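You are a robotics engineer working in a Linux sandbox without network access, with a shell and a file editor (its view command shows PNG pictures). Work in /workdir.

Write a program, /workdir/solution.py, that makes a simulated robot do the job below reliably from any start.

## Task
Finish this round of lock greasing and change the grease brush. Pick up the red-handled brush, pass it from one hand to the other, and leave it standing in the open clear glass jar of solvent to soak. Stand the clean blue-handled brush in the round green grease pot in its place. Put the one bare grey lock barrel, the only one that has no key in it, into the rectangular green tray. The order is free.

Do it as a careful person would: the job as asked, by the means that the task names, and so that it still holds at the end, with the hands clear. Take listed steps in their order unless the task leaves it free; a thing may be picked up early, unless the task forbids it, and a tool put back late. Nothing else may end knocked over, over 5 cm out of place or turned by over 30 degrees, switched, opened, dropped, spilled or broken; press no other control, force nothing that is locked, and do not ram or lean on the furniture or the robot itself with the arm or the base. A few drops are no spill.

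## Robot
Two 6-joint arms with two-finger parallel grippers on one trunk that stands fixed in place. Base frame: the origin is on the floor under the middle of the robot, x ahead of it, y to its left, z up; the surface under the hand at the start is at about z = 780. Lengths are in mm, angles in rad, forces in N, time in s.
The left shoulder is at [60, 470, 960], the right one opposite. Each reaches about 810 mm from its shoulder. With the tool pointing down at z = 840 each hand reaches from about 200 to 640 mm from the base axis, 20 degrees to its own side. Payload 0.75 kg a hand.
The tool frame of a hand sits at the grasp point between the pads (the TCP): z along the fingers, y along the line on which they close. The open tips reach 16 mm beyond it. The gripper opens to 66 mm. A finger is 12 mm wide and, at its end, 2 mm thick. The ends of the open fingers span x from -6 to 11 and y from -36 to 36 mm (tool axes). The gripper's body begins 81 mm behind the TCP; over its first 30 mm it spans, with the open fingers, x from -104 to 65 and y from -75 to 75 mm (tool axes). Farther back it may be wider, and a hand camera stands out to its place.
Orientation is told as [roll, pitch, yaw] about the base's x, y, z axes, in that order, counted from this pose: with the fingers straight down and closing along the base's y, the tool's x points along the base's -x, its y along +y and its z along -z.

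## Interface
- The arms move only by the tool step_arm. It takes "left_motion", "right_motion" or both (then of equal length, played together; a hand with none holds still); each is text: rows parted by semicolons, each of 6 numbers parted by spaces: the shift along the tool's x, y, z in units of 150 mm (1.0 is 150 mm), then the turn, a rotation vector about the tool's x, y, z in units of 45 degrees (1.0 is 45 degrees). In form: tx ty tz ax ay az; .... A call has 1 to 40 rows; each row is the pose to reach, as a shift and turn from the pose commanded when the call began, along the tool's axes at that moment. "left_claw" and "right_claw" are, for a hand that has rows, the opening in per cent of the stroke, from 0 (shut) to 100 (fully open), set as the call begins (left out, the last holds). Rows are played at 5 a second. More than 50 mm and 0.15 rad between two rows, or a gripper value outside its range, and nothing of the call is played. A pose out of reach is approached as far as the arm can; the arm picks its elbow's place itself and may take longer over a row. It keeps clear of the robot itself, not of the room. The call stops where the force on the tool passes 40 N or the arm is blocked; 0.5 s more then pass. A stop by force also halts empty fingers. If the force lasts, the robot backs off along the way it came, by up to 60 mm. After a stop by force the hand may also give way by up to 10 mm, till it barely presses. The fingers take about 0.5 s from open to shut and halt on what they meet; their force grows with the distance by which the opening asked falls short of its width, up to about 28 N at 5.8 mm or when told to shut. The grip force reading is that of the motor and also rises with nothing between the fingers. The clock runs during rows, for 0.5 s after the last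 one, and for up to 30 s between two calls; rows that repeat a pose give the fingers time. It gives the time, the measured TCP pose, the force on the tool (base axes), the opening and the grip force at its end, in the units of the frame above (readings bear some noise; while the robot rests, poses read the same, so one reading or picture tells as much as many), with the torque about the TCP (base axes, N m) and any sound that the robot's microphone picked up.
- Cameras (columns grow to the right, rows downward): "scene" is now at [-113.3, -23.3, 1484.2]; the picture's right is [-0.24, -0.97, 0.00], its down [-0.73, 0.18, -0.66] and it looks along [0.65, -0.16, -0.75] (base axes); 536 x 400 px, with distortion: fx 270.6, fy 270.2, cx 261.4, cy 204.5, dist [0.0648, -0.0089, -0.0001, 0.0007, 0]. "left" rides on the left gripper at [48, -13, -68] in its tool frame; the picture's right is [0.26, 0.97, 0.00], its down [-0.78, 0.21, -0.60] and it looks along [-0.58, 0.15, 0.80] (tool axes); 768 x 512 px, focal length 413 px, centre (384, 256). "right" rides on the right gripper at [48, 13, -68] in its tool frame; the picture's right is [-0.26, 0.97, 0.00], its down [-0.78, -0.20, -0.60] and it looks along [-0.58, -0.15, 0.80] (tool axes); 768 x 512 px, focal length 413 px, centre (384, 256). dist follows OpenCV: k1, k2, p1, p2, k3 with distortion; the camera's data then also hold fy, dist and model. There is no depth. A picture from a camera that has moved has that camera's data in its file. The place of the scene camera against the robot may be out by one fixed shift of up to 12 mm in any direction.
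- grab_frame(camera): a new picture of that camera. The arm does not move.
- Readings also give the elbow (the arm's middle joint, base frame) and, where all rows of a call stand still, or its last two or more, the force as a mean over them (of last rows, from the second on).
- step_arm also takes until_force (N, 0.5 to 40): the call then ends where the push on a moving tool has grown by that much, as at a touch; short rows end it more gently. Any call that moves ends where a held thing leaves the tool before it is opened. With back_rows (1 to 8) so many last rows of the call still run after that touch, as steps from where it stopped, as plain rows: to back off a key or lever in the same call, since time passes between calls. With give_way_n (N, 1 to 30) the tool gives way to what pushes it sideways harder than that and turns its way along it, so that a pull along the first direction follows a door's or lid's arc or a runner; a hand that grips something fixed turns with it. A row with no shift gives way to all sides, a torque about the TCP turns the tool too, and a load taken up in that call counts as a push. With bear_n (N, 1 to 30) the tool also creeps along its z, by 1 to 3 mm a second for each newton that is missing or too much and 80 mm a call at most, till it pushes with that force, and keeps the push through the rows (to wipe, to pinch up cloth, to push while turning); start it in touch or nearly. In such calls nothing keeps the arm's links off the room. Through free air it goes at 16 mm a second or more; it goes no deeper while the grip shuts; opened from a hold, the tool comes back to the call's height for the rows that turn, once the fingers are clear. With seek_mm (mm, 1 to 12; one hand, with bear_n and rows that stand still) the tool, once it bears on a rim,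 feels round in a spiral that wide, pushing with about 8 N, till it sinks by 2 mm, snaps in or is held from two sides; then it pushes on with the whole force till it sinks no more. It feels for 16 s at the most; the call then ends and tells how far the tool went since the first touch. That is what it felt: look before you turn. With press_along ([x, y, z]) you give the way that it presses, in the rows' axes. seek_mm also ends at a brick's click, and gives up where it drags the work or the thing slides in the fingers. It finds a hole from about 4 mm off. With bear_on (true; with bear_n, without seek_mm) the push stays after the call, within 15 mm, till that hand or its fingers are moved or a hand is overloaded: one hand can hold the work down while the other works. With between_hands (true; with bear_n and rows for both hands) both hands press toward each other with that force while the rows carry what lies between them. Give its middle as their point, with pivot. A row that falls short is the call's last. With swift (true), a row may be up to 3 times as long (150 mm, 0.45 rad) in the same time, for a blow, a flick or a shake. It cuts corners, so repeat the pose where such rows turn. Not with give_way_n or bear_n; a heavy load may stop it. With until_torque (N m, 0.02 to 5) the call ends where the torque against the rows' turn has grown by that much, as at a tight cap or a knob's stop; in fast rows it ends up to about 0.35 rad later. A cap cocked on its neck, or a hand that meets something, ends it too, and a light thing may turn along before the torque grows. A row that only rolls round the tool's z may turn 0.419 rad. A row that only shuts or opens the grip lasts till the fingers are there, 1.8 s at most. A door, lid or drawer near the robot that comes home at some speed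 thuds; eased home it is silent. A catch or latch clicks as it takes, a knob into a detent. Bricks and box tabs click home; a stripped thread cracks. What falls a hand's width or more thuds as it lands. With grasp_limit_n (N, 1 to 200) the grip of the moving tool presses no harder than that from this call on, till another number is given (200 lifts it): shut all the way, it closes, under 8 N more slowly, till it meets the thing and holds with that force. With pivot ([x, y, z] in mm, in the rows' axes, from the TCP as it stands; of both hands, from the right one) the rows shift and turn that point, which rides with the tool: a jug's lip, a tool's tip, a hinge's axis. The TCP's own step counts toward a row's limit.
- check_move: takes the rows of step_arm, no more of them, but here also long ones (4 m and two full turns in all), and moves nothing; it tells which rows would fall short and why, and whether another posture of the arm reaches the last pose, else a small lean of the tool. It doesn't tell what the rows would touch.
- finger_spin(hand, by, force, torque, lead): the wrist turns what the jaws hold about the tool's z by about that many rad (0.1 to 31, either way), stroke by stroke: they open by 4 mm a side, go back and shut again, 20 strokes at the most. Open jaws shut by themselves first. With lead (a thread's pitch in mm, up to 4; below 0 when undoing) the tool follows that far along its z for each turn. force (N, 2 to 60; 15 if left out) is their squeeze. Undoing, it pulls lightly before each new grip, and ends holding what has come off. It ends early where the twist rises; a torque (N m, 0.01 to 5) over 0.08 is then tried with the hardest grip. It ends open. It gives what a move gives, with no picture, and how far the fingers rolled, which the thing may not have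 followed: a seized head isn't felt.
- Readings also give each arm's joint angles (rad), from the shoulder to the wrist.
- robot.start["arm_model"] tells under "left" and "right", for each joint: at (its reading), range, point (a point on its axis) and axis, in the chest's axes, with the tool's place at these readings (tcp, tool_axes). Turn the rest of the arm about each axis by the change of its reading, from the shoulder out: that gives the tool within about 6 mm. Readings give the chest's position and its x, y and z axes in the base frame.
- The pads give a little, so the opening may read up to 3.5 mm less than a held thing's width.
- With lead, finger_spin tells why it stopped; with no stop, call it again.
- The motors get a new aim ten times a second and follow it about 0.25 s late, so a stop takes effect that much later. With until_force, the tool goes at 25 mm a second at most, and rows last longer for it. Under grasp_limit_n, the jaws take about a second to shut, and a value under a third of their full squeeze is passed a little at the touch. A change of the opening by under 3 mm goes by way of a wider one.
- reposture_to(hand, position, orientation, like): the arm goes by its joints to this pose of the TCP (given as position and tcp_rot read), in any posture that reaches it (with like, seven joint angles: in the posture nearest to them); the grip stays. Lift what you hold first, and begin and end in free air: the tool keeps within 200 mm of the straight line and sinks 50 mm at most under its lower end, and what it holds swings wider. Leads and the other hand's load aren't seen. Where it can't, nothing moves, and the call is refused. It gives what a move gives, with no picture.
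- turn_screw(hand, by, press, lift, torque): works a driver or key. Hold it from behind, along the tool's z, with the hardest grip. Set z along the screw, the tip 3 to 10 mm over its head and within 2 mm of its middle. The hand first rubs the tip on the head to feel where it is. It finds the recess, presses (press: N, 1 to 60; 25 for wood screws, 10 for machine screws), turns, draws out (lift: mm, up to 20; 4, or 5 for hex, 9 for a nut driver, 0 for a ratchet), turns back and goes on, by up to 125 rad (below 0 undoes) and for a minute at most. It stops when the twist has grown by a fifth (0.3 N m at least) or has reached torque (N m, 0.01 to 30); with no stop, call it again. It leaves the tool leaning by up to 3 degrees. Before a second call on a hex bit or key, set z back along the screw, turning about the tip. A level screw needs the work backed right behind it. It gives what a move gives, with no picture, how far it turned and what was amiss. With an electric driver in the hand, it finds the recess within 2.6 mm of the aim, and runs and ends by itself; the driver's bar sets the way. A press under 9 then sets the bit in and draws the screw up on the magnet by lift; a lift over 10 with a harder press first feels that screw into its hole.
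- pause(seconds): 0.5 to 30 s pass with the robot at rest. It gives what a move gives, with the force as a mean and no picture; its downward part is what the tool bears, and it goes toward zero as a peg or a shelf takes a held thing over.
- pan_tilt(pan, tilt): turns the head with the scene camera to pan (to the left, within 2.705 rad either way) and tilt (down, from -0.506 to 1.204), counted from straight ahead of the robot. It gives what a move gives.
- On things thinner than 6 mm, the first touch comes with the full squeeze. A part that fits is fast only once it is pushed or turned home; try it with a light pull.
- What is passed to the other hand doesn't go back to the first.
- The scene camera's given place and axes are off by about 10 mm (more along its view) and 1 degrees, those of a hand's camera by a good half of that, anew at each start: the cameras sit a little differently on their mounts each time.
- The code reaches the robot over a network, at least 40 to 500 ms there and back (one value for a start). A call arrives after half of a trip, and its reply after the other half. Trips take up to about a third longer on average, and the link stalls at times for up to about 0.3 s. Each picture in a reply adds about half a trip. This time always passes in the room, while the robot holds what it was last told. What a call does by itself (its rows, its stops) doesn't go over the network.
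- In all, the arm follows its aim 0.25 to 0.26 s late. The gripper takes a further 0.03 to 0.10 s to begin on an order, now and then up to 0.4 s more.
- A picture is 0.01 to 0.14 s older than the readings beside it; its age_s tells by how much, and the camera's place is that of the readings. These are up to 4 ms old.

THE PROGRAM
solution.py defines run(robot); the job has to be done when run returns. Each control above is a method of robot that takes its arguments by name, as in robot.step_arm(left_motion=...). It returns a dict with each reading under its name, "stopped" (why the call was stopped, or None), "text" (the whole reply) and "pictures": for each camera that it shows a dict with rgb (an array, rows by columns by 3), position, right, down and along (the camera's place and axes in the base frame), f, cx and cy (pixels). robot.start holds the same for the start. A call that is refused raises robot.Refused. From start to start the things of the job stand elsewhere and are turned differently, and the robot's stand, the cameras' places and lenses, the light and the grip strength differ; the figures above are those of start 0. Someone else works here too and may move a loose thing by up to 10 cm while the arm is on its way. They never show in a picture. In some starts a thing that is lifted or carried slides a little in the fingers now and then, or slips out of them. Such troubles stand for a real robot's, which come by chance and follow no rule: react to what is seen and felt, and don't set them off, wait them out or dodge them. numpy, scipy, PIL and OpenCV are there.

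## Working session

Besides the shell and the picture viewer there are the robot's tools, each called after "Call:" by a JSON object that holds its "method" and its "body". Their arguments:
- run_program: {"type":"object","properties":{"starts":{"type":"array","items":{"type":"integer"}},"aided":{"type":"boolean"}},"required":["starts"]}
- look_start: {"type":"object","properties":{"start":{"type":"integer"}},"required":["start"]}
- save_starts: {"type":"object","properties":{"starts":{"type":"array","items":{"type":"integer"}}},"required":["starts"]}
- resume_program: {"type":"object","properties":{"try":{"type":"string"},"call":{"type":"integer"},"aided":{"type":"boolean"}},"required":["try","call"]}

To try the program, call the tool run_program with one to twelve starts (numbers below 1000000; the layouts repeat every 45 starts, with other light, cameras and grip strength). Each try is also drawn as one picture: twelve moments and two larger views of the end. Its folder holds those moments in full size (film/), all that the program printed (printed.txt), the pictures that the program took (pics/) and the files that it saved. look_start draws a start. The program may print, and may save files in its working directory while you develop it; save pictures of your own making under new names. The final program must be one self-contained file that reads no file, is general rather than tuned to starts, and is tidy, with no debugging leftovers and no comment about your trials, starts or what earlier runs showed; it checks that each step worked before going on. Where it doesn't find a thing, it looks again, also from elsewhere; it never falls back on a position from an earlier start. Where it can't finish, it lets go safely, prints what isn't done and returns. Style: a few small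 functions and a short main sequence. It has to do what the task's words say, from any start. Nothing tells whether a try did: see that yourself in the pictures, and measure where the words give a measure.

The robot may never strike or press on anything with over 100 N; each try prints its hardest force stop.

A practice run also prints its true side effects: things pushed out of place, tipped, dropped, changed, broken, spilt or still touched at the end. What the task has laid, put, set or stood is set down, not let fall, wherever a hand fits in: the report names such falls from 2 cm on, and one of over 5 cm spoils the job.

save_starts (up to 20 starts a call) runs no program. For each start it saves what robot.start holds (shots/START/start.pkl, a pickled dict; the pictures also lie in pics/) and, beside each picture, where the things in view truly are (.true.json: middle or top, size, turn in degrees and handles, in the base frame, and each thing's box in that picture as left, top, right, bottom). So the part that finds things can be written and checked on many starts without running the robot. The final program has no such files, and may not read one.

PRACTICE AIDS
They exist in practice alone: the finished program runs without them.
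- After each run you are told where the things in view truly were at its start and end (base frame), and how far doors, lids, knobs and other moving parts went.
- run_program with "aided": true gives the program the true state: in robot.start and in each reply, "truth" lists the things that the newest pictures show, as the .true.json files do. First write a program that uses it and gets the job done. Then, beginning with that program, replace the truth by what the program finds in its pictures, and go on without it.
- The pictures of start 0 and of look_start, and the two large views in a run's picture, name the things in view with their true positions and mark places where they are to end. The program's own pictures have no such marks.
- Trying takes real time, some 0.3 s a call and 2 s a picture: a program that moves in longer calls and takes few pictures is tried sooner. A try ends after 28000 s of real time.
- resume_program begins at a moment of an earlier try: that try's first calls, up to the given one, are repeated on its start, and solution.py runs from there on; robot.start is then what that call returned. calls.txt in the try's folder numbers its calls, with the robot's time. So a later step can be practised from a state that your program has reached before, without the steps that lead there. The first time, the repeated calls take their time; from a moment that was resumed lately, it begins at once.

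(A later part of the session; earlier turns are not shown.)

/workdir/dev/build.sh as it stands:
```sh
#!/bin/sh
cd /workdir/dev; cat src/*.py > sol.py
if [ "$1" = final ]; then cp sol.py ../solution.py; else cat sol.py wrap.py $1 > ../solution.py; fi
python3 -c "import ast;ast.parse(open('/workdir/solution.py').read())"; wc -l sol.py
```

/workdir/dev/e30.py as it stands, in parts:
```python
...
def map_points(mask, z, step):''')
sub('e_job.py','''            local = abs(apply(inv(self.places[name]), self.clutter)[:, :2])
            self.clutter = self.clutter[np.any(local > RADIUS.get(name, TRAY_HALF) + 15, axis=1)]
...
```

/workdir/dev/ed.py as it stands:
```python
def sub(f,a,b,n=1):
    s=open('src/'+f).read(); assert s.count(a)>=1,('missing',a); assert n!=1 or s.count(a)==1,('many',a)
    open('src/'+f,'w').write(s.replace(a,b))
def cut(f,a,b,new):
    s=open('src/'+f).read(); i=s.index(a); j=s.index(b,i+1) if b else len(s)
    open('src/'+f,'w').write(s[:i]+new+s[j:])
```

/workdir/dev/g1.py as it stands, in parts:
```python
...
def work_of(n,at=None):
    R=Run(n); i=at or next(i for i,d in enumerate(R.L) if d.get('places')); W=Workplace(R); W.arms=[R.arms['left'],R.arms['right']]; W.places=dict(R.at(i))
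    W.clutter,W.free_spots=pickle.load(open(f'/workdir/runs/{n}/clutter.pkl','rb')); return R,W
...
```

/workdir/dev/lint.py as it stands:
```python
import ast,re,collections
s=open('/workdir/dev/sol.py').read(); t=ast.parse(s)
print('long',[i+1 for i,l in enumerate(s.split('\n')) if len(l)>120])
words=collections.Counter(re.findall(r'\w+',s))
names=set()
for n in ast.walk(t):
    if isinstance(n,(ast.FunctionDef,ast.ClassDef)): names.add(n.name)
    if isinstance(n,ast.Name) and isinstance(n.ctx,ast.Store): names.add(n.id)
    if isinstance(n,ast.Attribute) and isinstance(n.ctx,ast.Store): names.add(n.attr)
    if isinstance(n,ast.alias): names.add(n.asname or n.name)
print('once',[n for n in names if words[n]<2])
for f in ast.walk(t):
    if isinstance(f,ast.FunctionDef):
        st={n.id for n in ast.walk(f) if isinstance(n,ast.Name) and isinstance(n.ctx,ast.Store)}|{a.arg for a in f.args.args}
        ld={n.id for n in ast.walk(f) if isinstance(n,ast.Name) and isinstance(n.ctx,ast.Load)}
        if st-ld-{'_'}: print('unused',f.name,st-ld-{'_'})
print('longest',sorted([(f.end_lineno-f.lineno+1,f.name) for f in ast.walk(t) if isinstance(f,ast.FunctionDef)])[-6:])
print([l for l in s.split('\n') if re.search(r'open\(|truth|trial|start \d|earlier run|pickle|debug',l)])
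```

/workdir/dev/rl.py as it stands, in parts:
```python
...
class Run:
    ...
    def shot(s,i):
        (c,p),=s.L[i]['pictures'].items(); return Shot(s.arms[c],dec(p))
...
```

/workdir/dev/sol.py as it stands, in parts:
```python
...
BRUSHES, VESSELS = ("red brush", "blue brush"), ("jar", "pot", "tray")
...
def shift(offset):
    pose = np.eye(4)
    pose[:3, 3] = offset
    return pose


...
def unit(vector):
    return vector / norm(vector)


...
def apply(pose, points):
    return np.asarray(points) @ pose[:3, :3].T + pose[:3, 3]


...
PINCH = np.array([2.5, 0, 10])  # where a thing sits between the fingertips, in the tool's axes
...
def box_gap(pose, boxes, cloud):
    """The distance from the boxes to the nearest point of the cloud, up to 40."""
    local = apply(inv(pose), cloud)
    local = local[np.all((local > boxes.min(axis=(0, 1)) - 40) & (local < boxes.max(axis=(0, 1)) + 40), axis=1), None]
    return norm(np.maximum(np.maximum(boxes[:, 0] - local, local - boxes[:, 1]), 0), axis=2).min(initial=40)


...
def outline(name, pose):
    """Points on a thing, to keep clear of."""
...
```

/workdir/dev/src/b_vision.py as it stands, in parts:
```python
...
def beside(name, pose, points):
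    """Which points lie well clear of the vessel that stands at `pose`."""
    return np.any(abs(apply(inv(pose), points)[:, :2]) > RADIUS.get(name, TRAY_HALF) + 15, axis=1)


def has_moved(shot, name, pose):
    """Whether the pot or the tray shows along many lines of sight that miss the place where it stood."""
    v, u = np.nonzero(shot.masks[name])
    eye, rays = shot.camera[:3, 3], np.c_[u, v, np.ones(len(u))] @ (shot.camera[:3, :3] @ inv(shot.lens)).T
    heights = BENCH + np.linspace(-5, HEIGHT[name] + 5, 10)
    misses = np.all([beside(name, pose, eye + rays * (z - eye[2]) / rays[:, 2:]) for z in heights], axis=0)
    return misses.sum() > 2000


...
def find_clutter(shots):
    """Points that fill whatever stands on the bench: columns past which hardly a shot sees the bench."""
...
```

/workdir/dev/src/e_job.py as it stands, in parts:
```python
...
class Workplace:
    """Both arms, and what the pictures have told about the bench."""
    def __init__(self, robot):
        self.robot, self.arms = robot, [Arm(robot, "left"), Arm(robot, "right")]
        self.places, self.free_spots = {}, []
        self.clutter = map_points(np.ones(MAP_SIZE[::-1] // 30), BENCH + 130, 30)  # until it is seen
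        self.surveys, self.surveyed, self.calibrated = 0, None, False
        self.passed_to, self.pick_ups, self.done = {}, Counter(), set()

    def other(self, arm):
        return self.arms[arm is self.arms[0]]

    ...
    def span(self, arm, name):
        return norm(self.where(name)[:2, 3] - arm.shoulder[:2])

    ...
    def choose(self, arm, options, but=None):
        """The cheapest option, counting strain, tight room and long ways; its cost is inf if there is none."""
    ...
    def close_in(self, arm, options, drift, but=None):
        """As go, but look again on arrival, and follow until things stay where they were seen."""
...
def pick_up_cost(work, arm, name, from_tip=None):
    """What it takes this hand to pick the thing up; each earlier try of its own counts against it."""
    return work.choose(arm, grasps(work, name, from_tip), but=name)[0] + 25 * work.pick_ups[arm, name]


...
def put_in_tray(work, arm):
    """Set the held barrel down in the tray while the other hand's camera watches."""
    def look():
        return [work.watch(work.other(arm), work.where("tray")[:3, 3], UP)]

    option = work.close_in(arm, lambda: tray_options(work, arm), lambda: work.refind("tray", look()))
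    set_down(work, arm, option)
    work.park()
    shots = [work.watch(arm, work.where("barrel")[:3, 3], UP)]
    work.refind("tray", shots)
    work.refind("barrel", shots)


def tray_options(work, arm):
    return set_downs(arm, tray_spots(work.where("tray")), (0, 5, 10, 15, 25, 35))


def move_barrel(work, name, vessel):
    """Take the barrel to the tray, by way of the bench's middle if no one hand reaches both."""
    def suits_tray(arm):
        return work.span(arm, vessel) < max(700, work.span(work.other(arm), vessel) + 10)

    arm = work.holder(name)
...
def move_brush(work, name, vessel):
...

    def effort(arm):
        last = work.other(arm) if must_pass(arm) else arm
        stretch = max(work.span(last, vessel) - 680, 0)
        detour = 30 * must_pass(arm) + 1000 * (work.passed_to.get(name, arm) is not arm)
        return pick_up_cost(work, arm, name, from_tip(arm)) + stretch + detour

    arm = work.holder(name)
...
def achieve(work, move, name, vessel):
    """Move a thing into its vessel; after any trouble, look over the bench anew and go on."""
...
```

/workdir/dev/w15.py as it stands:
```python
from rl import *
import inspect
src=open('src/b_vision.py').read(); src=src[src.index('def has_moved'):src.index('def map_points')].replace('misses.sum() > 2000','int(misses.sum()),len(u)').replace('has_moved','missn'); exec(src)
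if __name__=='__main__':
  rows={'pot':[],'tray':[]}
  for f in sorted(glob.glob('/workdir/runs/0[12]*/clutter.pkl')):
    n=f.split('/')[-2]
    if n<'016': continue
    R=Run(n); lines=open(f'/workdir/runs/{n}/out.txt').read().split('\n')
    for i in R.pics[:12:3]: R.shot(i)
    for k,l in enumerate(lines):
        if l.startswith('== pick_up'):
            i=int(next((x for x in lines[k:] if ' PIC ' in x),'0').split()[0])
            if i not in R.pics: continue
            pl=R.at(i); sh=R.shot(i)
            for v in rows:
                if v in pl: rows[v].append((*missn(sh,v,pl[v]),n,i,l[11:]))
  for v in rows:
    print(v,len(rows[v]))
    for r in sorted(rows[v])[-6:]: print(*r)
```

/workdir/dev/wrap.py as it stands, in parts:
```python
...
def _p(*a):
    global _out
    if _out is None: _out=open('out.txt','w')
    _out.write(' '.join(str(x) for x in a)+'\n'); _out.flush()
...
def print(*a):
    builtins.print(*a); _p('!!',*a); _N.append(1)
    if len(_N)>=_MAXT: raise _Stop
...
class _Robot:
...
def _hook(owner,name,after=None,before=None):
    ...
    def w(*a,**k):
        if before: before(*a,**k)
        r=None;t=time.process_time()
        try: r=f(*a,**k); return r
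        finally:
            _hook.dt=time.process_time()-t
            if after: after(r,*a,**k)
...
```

```bash
cd /workdir/dev; sed -i 's/misses.sum() > 2000/misses.sum() > 1000/' src/b_vision.py w15.py; ./build.sh; python3 lint.py; cat g10.py | head -30
```

```text
1145 sol.py
long []
once ['run']
longest [(20, 'move_brush'), (22, 'brush_on_line'), (22, 'calibrate'), (22, 'specks'), (24, 'colour_masks'), (29, 'stand_in')]
[]
import rl,sys
from g1 import *
runs={}
for f in sorted(glob.glob('/workdir/runs/0[12]*/clutter.pkl')):
    n=f.split('/')[-2]
    if '022'>n>='015': runs[int(n.split('start')[1])%45]=n
def costs(W,key):
    L,Rr=W.arms; o=[min(pick_up_cost(W,a,'barrel') for a in W.arms)]
    o+=[min(pick_up_cost(W,a,n,f) for a in W.arms) for n,f in (('red brush',110),('blue brush',155))]
    a=min(W.arms,key=lambda a:W.span(a,'tray')-100*(a is Rr)); a.load,a.hold,a.width='barrel',shift(PINCH),12.4
    r=W.choose(a,tray_options(W,a)); o.append(r[0]); g=[]
    def gap(a,r): g.append(min(a.clearance(a.joints_for(p),key,66,True) for p in r[1:3]) if np.isfinite(r[0]) else -1)
    gap(a,r); a.load=None;a.width=66
    for a,n,v in ((L,'red brush','jar'),(Rr,'blue brush','pot')):
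        a.load,a.hold=n,shift([160,0,8]); r=W.choose(a,standings(a,v,W.places[v])); o.append(r[0]); gap(a,r); a.load=None
    return ' '.join(f'{x:.0f}' for x in o)+' g'+' '.join(f'{x:.0f}' for x in g[:2])
for k in sorted(runs)[int(sys.argv[1])::2]:
    R,W=work_of(runs[k]); T={}
    for a in W.arms: a.joints=a.home
    for d in R.L:
        for t in d.get('truth') or []: T.setdefault(t['name'],t)
    c=np.array(T['sample key']['centre']); key=c+[[0,y,25] for y in (-10,0,10)]; shots=[R.shot(i) for i in R.pics[:12]]
    line=f'{k:2d} '+costs(W,key).ljust(30)
    for rl.CLEAR in (0.22,):
        W.clutter=find_clutter(shots)
        for name in HEIGHT:
            local = abs(apply(inv(W.places[name]), W.clutter)[:, :2]); W.clutter = W.clutter[np.any(local > RADIUS.get(name, TRAY_HALF) + 15, axis=1)]
        line+=f'| d{norm(W.clutter-key[1],axis=1).min():.0f} {costs(W,key)}'.ljust(36)
    print(line,len(W.free_spots),len(find_free_spots(shots)),flush=True)
```

Call:
{"method": "run_program", "body": {"starts": [2049,23,38,2041]}}

```text
start 2049: the program ran to its end; ended at 389 s after 181 calls; force stops 1, the hardest at 40 N; side effects: none; picture: runs/030_start2049/film.png
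truly, at the start (base frame, mm): grease brush middle [334.0, -154.0, 784.0], turned 123.0 degrees; wash jar middle [414.0, 303.0, 821.0], turned -145.0 degrees; clean brush middle [491.0, -13.0, 784.0], turned -106.0 degrees; grease pot middle [533.0, -228.0, 814.0], turned -118.0 degrees; lock barrel middle [566.0, -36.0, 786.0], turned 112.0 degrees; parts tray middle [622.0, 90.0, 797.0], turned -85.0 degrees; sample key middle [610.0, 340.0, 855.0], turned 90.0 degrees; test lock middle [610.0, 346.0, 832.0], turned to 0.0 degrees (shut 0.0, open 90.0); zero key middle [554.0, -414.0, 830.0], slid to -0.0 (shut 0.0, open 6.0); count key middle [554.0, -443.0, 830.0], slid to -0.0 (shut 0.0, open 6.0)
truly, at the end (base frame, mm): grease brush middle [457.0, 309.0, 891.0], turned -172.0 degrees; wash jar middle [414.0, 303.0, 821.0], turned -145.0 degrees; clean brush middle [593.0, -236.0, 872.0], turned 180.0 degrees; grease pot middle [532.0, -228.0, 814.0], turned -118.0 degrees; lock barrel middle [630.0, 94.0, 790.0], turned -172.0 degrees; parts tray middle [620.0, 93.0, 797.0], turned -86.0 degrees; zero key middle [554.0, -414.0, 830.0], slid to -0.0 (shut 0.0, open 6.0); count key middle [554.0, -443.0, 830.0], slid to -0.0 (shut 0.0, open 6.0); desk lamp middle [415.0, -701.0, 1008.0], turned 145.0 degrees; sample key middle [610.0, 340.0, 855.0], turned 90.0 degrees
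truly, parts that move: test lock turns from 0 (shut) to 90 (open) degrees: 0 at the start, 0 to 0 on the way, 0 at the end; zero key slides from 0 (shut) to 6 (open) mm: -0 at the start, -0 to -0 on the way, -0 at the end; count key slides from 0 (shut) to 6 (open) mm: -0 at the start, -0 to -0 on the way, -0 at the end; spare key turns from -30 (shut) to 150 (open) degrees: -0 at the start, -0 to -0 on the way, -0 at the end; grease pump slides from 0 (shut) to 22 (open) mm: -0 at the start, -0 to -0 on the way, -0 at the end

start 23: the program ran to its end; ended at 397 s after 186 calls; force stops 0; side effects: none; picture: runs/030_start23/film.png
truly, at the start (base frame, mm): grease brush middle [353.0, -134.0, 784.0], turned 118.0 degrees; wash jar middle [648.0, 92.0, 821.0], turned 89.0 degrees; clean brush middle [471.0, -162.0, 784.0], turned 97.0 degrees; grease pot middle [518.0, -362.0, 814.0], turned 94.0 degrees; lock barrel middle [566.0, -186.0, 786.0], turned 112.0 degrees; parts tray middle [639.0, -77.0, 797.0], turned 19.0 degrees; count key middle [554.0, -593.0, 830.0], slid to -0.0 (shut 0.0, open 6.0); lock set middle [695.0, -336.0, 789.0], turned 150.0 degrees; key pair middle [744.0, -398.0, 809.0], turned 79.0 degrees; lock set middle [647.0, -552.0, 786.0], turned -95.0 degrees; sample key middle [610.0, 190.0, 855.0], turned 90.0 degrees; lock set middle [750.0, -451.0, 812.0], turned -51.0 degrees; lock set middle [737.0, -436.0, 794.0], turned -80.0 degrees; lock set middle [754.0, -378.0, 799.0], turned 4.0 degrees; test lock middle [610.0, 196.0, 832.0], turned to 0.0 degrees (shut 0.0, open 90.0); key pair middle [774.0, -394.0, 803.0], turned 29.0 degrees
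truly, at the end (base frame, mm): grease brush middle [677.0, 124.0, 892.0], turned -132.0 degrees; wash jar middle [648.0, 92.0, 821.0], turned 89.0 degrees; clean brush middle [580.0, -355.0, 872.0], turned -166.0 degrees; grease pot middle [518.0, -362.0, 814.0], turned 94.0 degrees; lock barrel middle [643.0, -78.0, 790.0], turned 125.0 degrees; parts tray middle [638.0, -78.0, 797.0], turned 19.0 degrees; zero key middle [554.0, -564.0, 830.0], slid to -0.0 (shut 0.0, open 6.0); grease pump middle [657.0, 500.0, 976.0], slid to -0.0 (shut 0.0, open 22.0); count key middle [554.0, -593.0, 830.0], slid to -0.0 (shut 0.0, open 6.0)
truly, parts that move: count key slides from 0 (shut) to 6 (open) mm: -0 at the start, -0 to -0 on the way, -0 at the end; test lock turns from 0 (shut) to 90 (open) degrees: 0 at the start, 0 to 0 on the way, 0 at the end; grease pump slides from 0 (shut) to 22 (open) mm: -0 at the start, -0 to -0 on the way, -0 at the end; spare key turns from -30 (shut) to 150 (open) degrees: -0 at the start, -0 to -0 on the way, -0 at the end; zero key slides from 0 (shut) to 6 (open) mm: -0 at the start, -0 to -0 on the way, -0 at the end

start 38: the program ran to its end; ended at 392 s after 184 calls; force stops 0; side effects: none; picture: runs/030_start38/film.png
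truly, at the start (base frame, mm): grease brush middle [378.0, 52.0, 784.0], turned 81.0 degrees; wash jar middle [556.0, 334.0, 821.0], turned 113.0 degrees; clean brush middle [432.0, 119.0, 784.0], turned -86.0 degrees; grease pot middle [545.0, -58.0, 814.0], turned 59.0 degrees; lock barrel middle [566.0, 64.0, 786.0], turned 112.0 degrees; parts tray middle [658.0, 153.0, 797.0], turned -85.0 degrees; zero key middle [554.0, -314.0, 830.0], slid to -0.0 (shut 0.0, open 6.0); count key middle [554.0, -343.0, 830.0], slid to -0.0 (shut 0.0, open 6.0)
truly, at the end (base frame, mm): grease brush middle [597.0, 321.0, 890.0], turned 167.0 degrees; wash jar middle [556.0, 334.0, 821.0], turned 113.0 degrees; clean brush middle [597.0, -25.0, 871.0], turned -149.0 degrees; grease pot middle [544.0, -58.0, 814.0], turned 59.0 degrees; lock barrel middle [675.0, 158.0, 790.0], turned 154.0 degrees; parts tray middle [660.0, 153.0, 797.0], turned -85.0 degrees; desk lamp middle [415.0, -601.0, 1008.0], turned 145.0 degrees; desk lamp switch middle [335.0, -633.0, 802.0], slid to -0.0 (shut 0.0, open 2.0); count key middle [554.0, -343.0, 830.0], slid to -0.0 (shut 0.0, open 6.0); zero key middle [554.0, -314.0, 830.0], slid to -0.0 (shut 0.0, open 6.0); sample key middle [610.0, 440.0, 855.0], turned 90.0 degrees
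truly, parts that move: zero key slides from 0 (shut) to 6 (open) mm: -0 at the start, -0 to -0 on the way, -0 at the end; count key slides from 0 (shut) to 6 (open) mm: -0 at the start, -0 to -0 on the way, -0 at the end; test lock turns from 0 (shut) to 90 (open) degrees: 0 at the start, 0 to 0 on the way, 0 at the end; spare key turns from -30 (shut) to 150 (open) degrees: -0 at the start, -0 to -0 on the way, -0 at the end; desk lamp switch slides from 0 (shut) to 2 (open) mm: -0 at the start, -0 to -0 on the way, -0 at the end

start 2041: the program ran to its end; ended at 400 s after 172 calls; force stops 0; side effects: none; picture: runs/030_start2041/film.png
truly, at the start (base frame, mm): grease brush middle [293.0, -184.0, 784.0], turned -85.0 degrees; wash jar middle [561.0, 148.0, 821.0], turned -165.0 degrees; clean brush middle [457.0, -91.0, 784.0], turned -94.0 degrees; grease pot middle [570.0, -352.0, 814.0], turned 6.0 degrees; lock barrel middle [566.0, -136.0, 786.0], turned 112.0 degrees; parts tray middle [620.0, -19.0, 797.0], turned 43.0 degrees; sample key middle [610.0, 240.0, 855.0], turned 90.0 degrees; test lock middle [610.0, 246.0, 832.0], turned to 0.0 degrees (shut 0.0, open 90.0)
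truly, at the end (base frame, mm): grease brush middle [596.0, 123.0, 892.0], turned 146.0 degrees; wash jar middle [561.0, 148.0, 821.0], turned -165.0 degrees; clean brush middle [634.0, -344.0, 876.0], turned -173.0 degrees; grease pot middle [570.0, -352.0, 814.0], turned 6.0 degrees; lock barrel middle [602.0, -33.0, 790.0], turned -144.0 degrees; parts tray middle [620.0, -19.0, 797.0], turned 43.0 degrees; zero key middle [554.0, -514.0, 830.0], slid to -0.0 (shut 0.0, open 6.0); count key middle [554.0, -543.0, 830.0], slid to -0.0 (shut 0.0, open 6.0); grease pump middle [657.0, 550.0, 976.0], slid to -0.0 (shut 0.0, open 22.0)
truly, parts that move: test lock turns from 0 (shut) to 90 (open) degrees: 0 at the start, 0 to 0 on the way, 0 at the end; grease pump slides from 0 (shut) to 22 (open) mm: -0 at the start, -0 to -0 on the way, -0 at the end; zero key slides from 0 (shut) to 6 (open) mm: -0 at the start, -0 to -0 on the way, -0 at the end; count key slides from 0 (shut) to 6 (open) mm: -0 at the start, -0 to -0 on the way, -0 at the end; spare key turns from -30 (shut) to 150 (open) degrees: -0 at the start, -0 to -0 on the way, -0 at the end
```

```bash
cd /workdir/dev; grep -n "def work_of" -A14 g1.py; cat > g20.py <<'E'
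import sys
from g1 import *
runs={}
for f in sorted(glob.glob('/workdir/runs/0[12]*/clutter.pkl')):
    n=f.split('/')[-2]
    if n>='015' and n[:3] not in('022','023') and n!='024_start185': runs[int(n.split('start')[1])%45]=n
rng=np.random.default_rng(int(sys.argv[1]))
TB=np.array([[[-70,-50,-5],[70,50,200]]])
for k in sorted(runs)[int(sys.argv[1])::2]:
    R,W=work_of(runs[k])
    for a in W.arms: a.joints=a.home; a.load=None
    W.take_stock=None; W.clutter=find_clutter([R.shot(i) for i in R.pics[:12]])
    for v in VESSELS: W.clutter=W.clutter[beside(v,W.places[v],W.clutter)]
    t0=W.places['tray']; cloud=np.vstack([W.clutter]+[outline(n,p) for n,p in W.places.items() if n!='tray'])
    got=0
    for _ in range(200):
        a=rng.uniform(0,6.28); t=shift(rng.uniform(50,100)*np.array([np.cos(a),np.sin(a),0]))@t0
        if box_gap(t,TB,cloud)<5: continue
        W.places['tray']=t; gb=box_gap(t,TB,outline('barrel',W.places['barrel']))
        pu=[pick_up_cost(W,a,'barrel') for a in W.arms] if gb<40 else []
        pt=[]
        for a in W.arms:
            if W.span(a,'tray')<max(700,W.span(W.other(a),'tray')+10):
                a.load,a.hold,a.width='barrel',shift(PINCH),12.4; r=W.choose(a,tray_options(W,a)); pt.append((a.name[0],round(W.span(a,'tray')),float(np.round(r[0])),r[2] is not None and round(apply(r[2],PINCH)[2]-791))); a.load=None; a.width=66
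        print(k,t[:2,3].round(),f'gap{gb:.0f}',np.round(pu),pt,'NOPICK'*bool(pu and np.isinf(min(pu))),'NOPUT'*all(np.isinf(p[2]) for p in pt),'SOMENOPUT'*any(np.isinf(p[2]) for p in pt),flush=True)
        got+=1
        if got==4: break
E
(OMP_NUM_THREADS=1 python3 g20.py 0 > /tmp/g20_0.txt 2>&1 &  OMP_NUM_THREADS=1 python3 g20.py 1 > /tmp/g20_1.txt 2>&1; wait); cat /tmp/g20_?.txt | wc -l; grep -h "NOP\|Error" /tmp/g20_?.txt; grep -hv gap40 /tmp/g20_?.txt | wc -l
```

```text
2:def work_of(n,at=None):
3-    R=Run(n); i=at or next(i for i,d in enumerate(R.L) if d.get('places')); W=Workplace(R); W.arms=[R.arms['left'],R.arms['right']]; W.places=dict(R.at(i))
4-    W.clutter,W.free_spots=pickle.load(open(f'/workdir/runs/{n}/clutter.pkl','rb')); return R,W
5-if __name__=='__main__':
6-    R,W=work_of('020_start40'); print({k:v[:3,3] for k,v in W.places.items()}, np.degrees(W.arms[1].error[:6]))
7-    arm=W.arms[1]; cloud=W.obstacles(arm,'barrel'); B=W.places['barrel']; res=[]
8-    for spin,obl,pitch,roll in itertools.product(range(0,360,90),(0,-10,10,-20,20,-30,30,-40,40),range(-55,56,5),(0,-5,5,-10,10,-15,15,-20,20)):
9-        ends=spin%180>0
10-        if ends and (abs(obl)>10 or abs(roll)>10): continue
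11-        _,near,at,o=pinching(0,B@turned('z',spin+obl)@DOWN@turned('x',roll)@turned('y',pitch),46 if ends else 28+abs(obl)/4)
12-        s=arm.slack(near,at)
13-        if s>0:
14-            q=arm.joints_for(at); res.append((round(arm.clearance(q,cloud,o,True),1),round(arm.clearance(arm.joints_for(near),cloud),1),spin,obl,pitch,roll,round(s,2),[round(box_gap(p,b,cloud)) for p,b in arm.parts(q,o,True)]))
15-    for r in sorted(res,reverse=True)[:25]: print(*r)
16-    print(len(res))
180
8 [681.   9.] gap40 [] [('l', 773, inf, False)]  NOPUT SOMENOPUT
11 [658.  20.] gap40 [] [('l', 748, inf, False)]  NOPUT SOMENOPUT
11 [683.   0.] gap40 [] [('l', 781, inf, False), ('r', 781, 206.0, 35)]   SOMENOPUT
33
```

```bash
cd /workdir/dev; sed -i 's/pick_ups/tries/g' src/e_job.py; PYTHONPATH=. python3 - <<'E'
from ed import *
sub('e_job.py','''    option = work.close_in(arm, lambda: tray_options''','''    work.tries[arm, "tray"] += 1
    option = work.close_in(arm, lambda: tray_options''')
sub('e_job.py','''    def suits_tray(arm):
        return work.span(arm, vessel) < max(700, work.span(work.other(arm), vessel) + 10)
''','''    def effort(arm):
        return work.span(arm, vessel) + 50 * work.tries[arm, vessel]

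    def suits_tray(arm):
        return effort(arm) < max(700, effort(work.other(arm)) + 10)
''')
E
cat > x3.py <<'E'
def _mislead(r,w,shots):
    if w.surveys==1:
        t=w.places['tray']; w.places['tray']=shift(70*unit((t-w.places['barrel'])[:3,3]*[1,1,0]))@t; _p('== believed tray',w.places['tray'][:3,3])
_hook(Workplace,'take_stock',_mislead)
_hook(None,'has_moved',lambda r,s,n,p:r and _p('== moved',n))
_to=tray_options
def tray_options(work,arm):
    if sum(work.tries[a,'tray'] for a in work.arms)==1 and abs(work.span(work.arms[0],'tray')-work.span(work.arms[1],'tray'))<35: return []
    return _to(work,arm)
def _run(robot):
    work=Workplace(robot); achieve(work,move_barrel,'barrel','tray')
E
./build.sh x3.py; python3 lint.py
```

```text
1149 sol.py
long []
once ['run']
longest [(20, 'move_brush'), (22, 'brush_on_line'), (22, 'calibrate'), (22, 'specks'), (24, 'colour_masks'), (29, 'stand_in')]
[]
```

Call:
{"method": "run_program", "body": {"starts": [17,18,38,3,0], "aided": true}}

```text
start 17: the program ran to its end; ended at 243 s after 108 calls; force stops 0; side effects: none; picture: runs/031_start17/film.png
truly, at the start (base frame, mm): grease brush middle [304.0, -193.0, 784.0], turned -86.0 degrees; wash jar middle [527.0, 135.0, 821.0], turned 12.0 degrees; clean brush middle [424.0, -256.0, 784.0], turned 77.0 degrees; grease pot middle [548.0, -227.0, 814.0], turned -75.0 degrees; lock barrel middle [566.0, -136.0, 786.0], turned 112.0 degrees; parts tray middle [578.0, -53.0, 797.0], turned 1.0 degrees; sample key middle [610.0, 240.0, 855.0], turned 90.0 degrees; test lock middle [610.0, 246.0, 832.0], turned to 0.0 degrees (shut 0.0, open 90.0)
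truly, at the end (base frame, mm): grease brush middle [304.0, -193.0, 784.0], turned -86.0 degrees; wash jar middle [527.0, 135.0, 821.0], turned 12.0 degrees; clean brush middle [424.0, -256.0, 784.0], turned 77.0 degrees; grease pot middle [548.0, -227.0, 814.0], turned -75.0 degrees; lock barrel middle [563.0, -59.0, 790.0], turned 180.0 degrees; parts tray middle [578.0, -54.0, 797.0], turned 0.0 degrees; zero key middle [554.0, -514.0, 830.0], slid to -0.0 (shut 0.0, open 6.0); count key middle [554.0, -543.0, 830.0], slid to -0.0 (shut 0.0, open 6.0)
truly, parts that move: test lock turns from 0 (shut) to 90 (open) degrees: 0 at the start, 0 to 0 on the way, 0 at the end; spare key turns from -30 (shut) to 150 (open) degrees: -0 at the start, -0 to -0 on the way, -0 at the end; grease pump slides from 0 (shut) to 22 (open) mm: -0 at the start, -0 to -0 on the way, -0 at the end; zero key slides from 0 (shut) to 6 (open) mm: -0 at the start, -0 to -0 on the way, -0 at the end; count key slides from 0 (shut) to 6 (open) mm: -0 at the start, -0 to -0 on the way, -0 at the end
Looking again: the tray is not seen where it was.

start 18: the program ran to its end; ended at 179 s after 73 calls; force stops 0; side effects: none; picture: runs/031_start18/film.png
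truly, at the start (base frame, mm): grease brush middle [272.0, -209.0, 784.0], turned -91.0 degrees; wash jar middle [504.0, 138.0, 821.0], turned 173.0 degrees; clean brush middle [336.0, -128.0, 784.0], turned -80.0 degrees; grease pot middle [572.0, -315.0, 814.0], turned 179.0 degrees; lock barrel middle [566.0, -136.0, 786.0], turned 112.0 degrees; parts tray middle [662.0, -126.0, 797.0], turned 70.0 degrees; sample key middle [610.0, 240.0, 855.0], turned 90.0 degrees; test lock middle [610.0, 246.0, 832.0], turned to 0.0 degrees (shut 0.0, open 90.0)
truly, at the end (base frame, mm): grease brush middle [272.0, -209.0, 784.0], turned -91.0 degrees; wash jar middle [504.0, 138.0, 821.0], turned 173.0 degrees; clean brush middle [336.0, -128.0, 784.0], turned -80.0 degrees; grease pot middle [572.0, -315.0, 814.0], turned 179.0 degrees; lock barrel middle [664.0, -141.0, 790.0], turned 169.0 degrees; parts tray middle [662.0, -128.0, 797.0], turned 70.0 degrees; zero key middle [554.0, -514.0, 830.0], slid to -0.0 (shut 0.0, open 6.0); count key middle [554.0, -543.0, 830.0], slid to -0.0 (shut 0.0, open 6.0)
truly, parts that move: test lock turns from 0 (shut) to 90 (open) degrees: 0 at the start, 0 to 0 on the way, 0 at the end; zero key slides from 0 (shut) to 6 (open) mm: -0 at the start, -0 to -0 on the way, -0 at the end; count key slides from 0 (shut) to 6 (open) mm: -0 at the start, -0 to -0 on the way, -0 at the end; spare key turns from -30 (shut) to 150 (open) degrees: -0 at the start, -0 to -0 on the way, -0 at the end; grease pump slides from 0 (shut) to 22 (open) mm: -0 at the start, -0 to -0 on the way, -0 at the end

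start 38: the program ran to its end; ended at 172 s after 73 calls; force stops 0; side effects: none; picture: runs/031_start38/film.png
truly, at the start (base frame, mm): grease brush middle [378.0, 52.0, 784.0], turned 81.0 degrees; wash jar middle [556.0, 334.0, 821.0], turned 113.0 degrees; clean brush middle [432.0, 119.0, 784.0], turned -86.0 degrees; grease pot middle [545.0, -58.0, 814.0], turned 59.0 degrees; lock barrel middle [566.0, 64.0, 786.0], turned 112.0 degrees; parts tray middle [658.0, 153.0, 797.0], turned -85.0 degrees; zero key middle [554.0, -314.0, 830.0], slid to -0.0 (shut 0.0, open 6.0); count key middle [554.0, -343.0, 830.0], slid to -0.0 (shut 0.0, open 6.0)
truly, at the end (base frame, mm): grease brush middle [378.0, 52.0, 784.0], turned 81.0 degrees; wash jar middle [556.0, 334.0, 821.0], turned 113.0 degrees; clean brush middle [432.0, 119.0, 784.0], turned -86.0 degrees; grease pot middle [545.0, -58.0, 814.0], turned 59.0 degrees; lock barrel middle [675.0, 170.0, 790.0], turned -165.0 degrees; parts tray middle [658.0, 158.0, 797.0], turned -85.0 degrees; desk lamp middle [415.0, -601.0, 1008.0], turned 145.0 degrees; desk lamp switch middle [335.0, -633.0, 802.0], slid to -0.0 (shut 0.0, open 2.0); count key middle [554.0, -343.0, 830.0], slid to -0.0 (shut 0.0, open 6.0); zero key middle [554.0, -314.0, 830.0], slid to -0.0 (shut 0.0, open 6.0); sample key middle [610.0, 440.0, 855.0], turned 90.0 degrees; test lock middle [610.0, 446.0, 832.0], turned to 0.0 degrees (shut 0.0, open 90.0)
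truly, parts that move: zero key slides from 0 (shut) to 6 (open) mm: -0 at the start, -0 to -0 on the way, -0 at the end; count key slides from 0 (shut) to 6 (open) mm: -0 at the start, -0 to -0 on the way, -0 at the end; test lock turns from 0 (shut) to 90 (open) degrees: 0 at the start, 0 to 0 on the way, 0 at the end; spare key turns from -30 (shut) to 150 (open) degrees: -0 at the start, -0 to -0 on the way, -0 at the end; desk lamp switch slides from 0 (shut) to 2 (open) mm: -0 at the start, -0 to -0 on the way, -0 at the end

start 3: the program ran to its end; ended at 386 s after 172 calls; force stops 0; side effects: none; picture: runs/031_start3/film.png
truly, at the start (base frame, mm): grease brush middle [273.0, -101.0, 784.0], turned -91.0 degrees; wash jar middle [435.0, 165.0, 821.0], turned -12.0 degrees; clean brush middle [436.0, -198.0, 784.0], turned 90.0 degrees; grease pot middle [521.0, -344.0, 814.0], turned -150.0 degrees; lock barrel middle [566.0, -136.0, 786.0], turned 112.0 degrees; parts tray middle [592.0, 0.0, 797.0], turned 12.0 degrees; sample key middle [610.0, 240.0, 855.0], turned 90.0 degrees; test lock middle [610.0, 246.0, 832.0], turned to 0.0 degrees (shut 0.0, open 90.0)
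truly, at the end (base frame, mm): grease brush middle [273.0, -101.0, 784.0], turned -91.0 degrees; wash jar middle [435.0, 165.0, 821.0], turned -12.0 degrees; clean brush middle [436.0, -198.0, 784.0], turned 90.0 degrees; grease pot middle [521.0, -344.0, 814.0], turned -150.0 degrees; lock barrel middle [598.0, -13.0, 790.0], turned -38.0 degrees; parts tray middle [592.0, 1.0, 797.0], turned 12.0 degrees; zero key middle [554.0, -514.0, 830.0], slid to -0.0 (shut 0.0, open 6.0); count key middle [554.0, -543.0, 830.0], slid to -0.0 (shut 0.0, open 6.0); grease pump middle [657.0, 550.0, 976.0], slid to -0.0 (shut 0.0, open 22.0)
truly, parts that move: test lock turns from 0 (shut) to 90 (open) degrees: 0 at the start, 0 to 0 on the way, 0 at the end; grease pump slides from 0 (shut) to 22 (open) mm: -0 at the start, -0 to -0 on the way, -0 at the end; spare key turns from -30 (shut) to 150 (open) degrees: -0 at the start, -0 to -0 on the way, -0 at the end; zero key slides from 0 (shut) to 6 (open) mm: -0 at the start, -0 to -0 on the way, -0 at the end; count key slides from 0 (shut) to 6 (open) mm: -0 at the start, -0 to -0 on the way, -0 at the end
Looking again: the right hand has no reach or room for its next step.

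start 0: the program ran to its end; ended at 383 s after 177 calls; force stops 0; side effects: none; picture: runs/031_start0/film.png
truly, at the start (base frame, mm): grease brush middle [341.0, -83.0, 784.0], turned 117.0 degrees; wash jar middle [495.0, 148.0, 821.0], turned 1.0 degrees; clean brush middle [432.0, -348.0, 784.0], turned 88.0 degrees; grease pot middle [550.0, -228.0, 814.0], turned 119.0 degrees; lock barrel middle [566.0, -136.0, 786.0], turned 112.0 degrees; parts tray middle [579.0, -3.0, 797.0], turned 161.0 degrees; sample key middle [610.0, 240.0, 855.0], turned 90.0 degrees; test lock middle [610.0, 246.0, 832.0], turned to 0.0 degrees (shut 0.0, open 90.0)
truly, at the end (base frame, mm): grease brush middle [341.0, -83.0, 784.0], turned 117.0 degrees; wash jar middle [495.0, 148.0, 821.0], turned 1.0 degrees; clean brush middle [432.0, -348.0, 784.0], turned 88.0 degrees; grease pot middle [550.0, -228.0, 814.0], turned 119.0 degrees; lock barrel middle [580.0, 21.0, 790.0], turned -139.0 degrees; parts tray middle [579.0, -1.0, 797.0], turned 161.0 degrees; zero key middle [554.0, -514.0, 830.0], slid to -0.0 (shut 0.0, open 6.0); count key middle [554.0, -543.0, 830.0], slid to -0.0 (shut 0.0, open 6.0); grease pump middle [657.0, 550.0, 976.0], slid to -0.0 (shut 0.0, open 22.0)
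truly, parts that move: test lock turns from 0 (shut) to 90 (open) degrees: 0 at the start, 0 to 0 on the way, 0 at the end; grease pump slides from 0 (shut) to 22 (open) mm: -0 at the start, -0 to -0 on the way, -0 at the end; zero key slides from 0 (shut) to 6 (open) mm: -0 at the start, -0 to -0 on the way, -0 at the end; spare key turns from -30 (shut) to 150 (open) degrees: -0 at the start, -0 to -0 on the way, -0 at the end; count key slides from 0 (shut) to 6 (open) mm: -0 at the start, -0 to -0 on the way, -0 at the end
Looking again: the left hand has no reach or room for its next step.
```

```bash
cd /workdir; for d in runs/031*; do echo; echo $d; grep -h "^==\|^!!\|find tray" $d/out.txt | sed 's/ true.*//; s/array//; s/  */ /g' | tr '\n' ';'; done; cd dev; ./build.sh final; python3 lint.py; md5sum ../solution.py; rm -rf src_031_backup; cp -r src src_031_backup
```

```text
runs/031_start0
 find tray 12 0.94 (([576., -2., 780.]), 160, 0);== believed tray [582.3 67.7 780. ];== pick_up right barrel;== lay_on_bench right;== differ False 9;== pick_up left barrel;== moved tray; find tray 1 0.97 (([574., 2., 780.]), 160, 0);== put_in_tray left;!! Looking again: the left hand has no reach or room for its next step.; find tray 12 0.92 (([578., -2., 780.]), 160, 0);== lay_on_bench left;== differ False 9;== pick_up right barrel;== put_in_tray right; find tray 1 0.97 (([578., -2., 780.]), 160, 0); find tray 1 0.93 (([576., 4., 780.]), 165, 0);
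runs/031_start17
 find tray 12 0.96 (([576., -54., 780.]), 0, 0);== believed tray [585.9 15.3 780. ];== pick_up right barrel;== moved tray; find tray 1 0.3 (([576., -74., 780.]), 0, 0);!! Looking again: the tray is not seen where it was.; find tray 12 0.96 (([576., -54., 780.]), 0, 0);== pick_up right barrel;== put_in_tray right; find tray 1 0.91 (([578., -60., 780.]), 0, 0); find tray 1 0.99 (([576., -54., 780.]), 0, 0);
runs/031_start18
 find tray 12 0.91 (([ 662., -128., 780.]), 70, 0);== believed tray [ 731.6 -120.9 780. ];== pick_up right barrel;== moved tray; find tray 1 0.95 (([ 660., -128., 780.]), 70, 0);== put_in_tray right; find tray 1 0.96 (([ 660., -130., 780.]), 70, 0); find tray 1 0.99 (([ 660., -128., 780.]), 70, 0);
runs/031_start3
 find tray 12 0.95 (([592., -6., 780.]), 10, 0);== believed tray [605.1 62.8 780. ];== pick_up right barrel;== moved tray; find tray 1 0.87 (([590., -4., 780.]), 10, 0);== put_in_tray right;!! Looking again: the right hand has no reach or room for its next step.; find tray 12 0.93 (([594., -6., 780.]), 10, 0);== lay_on_bench right;== differ True 21; find tray 12 0.94 (([592., -6., 780.]), 10, 0);== pick_up left barrel;== put_in_tray left; find tray 1 0.96 (([596., -6., 780.]), 10, 0); find tray 1 0.9 (([596., -8., 780.]), 10, 0);
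runs/031_start38
 find tray 12 0.91 (([658., 152., 780.]), 90, 0);== believed tray [709.1 199.9 780. ];== pick_up left barrel;== moved tray; find tray 1 0.63 (([666., 146., 780.]), 90, 0);== put_in_tray left; find tray 1 0.86 (([662., 154., 780.]), 90, 0); find tray 1 0.97 (([654., 158., 780.]), 95, 0);1149 sol.py
long []
once ['run']
longest [(20, 'move_brush'), (22, 'brush_on_line'), (22, 'calibrate'), (22, 'specks'), (24, 'colour_masks'), (29, 'stand_in')]
[]
7e7751e37da87633a63f596195f46d92  ../solution.py
```

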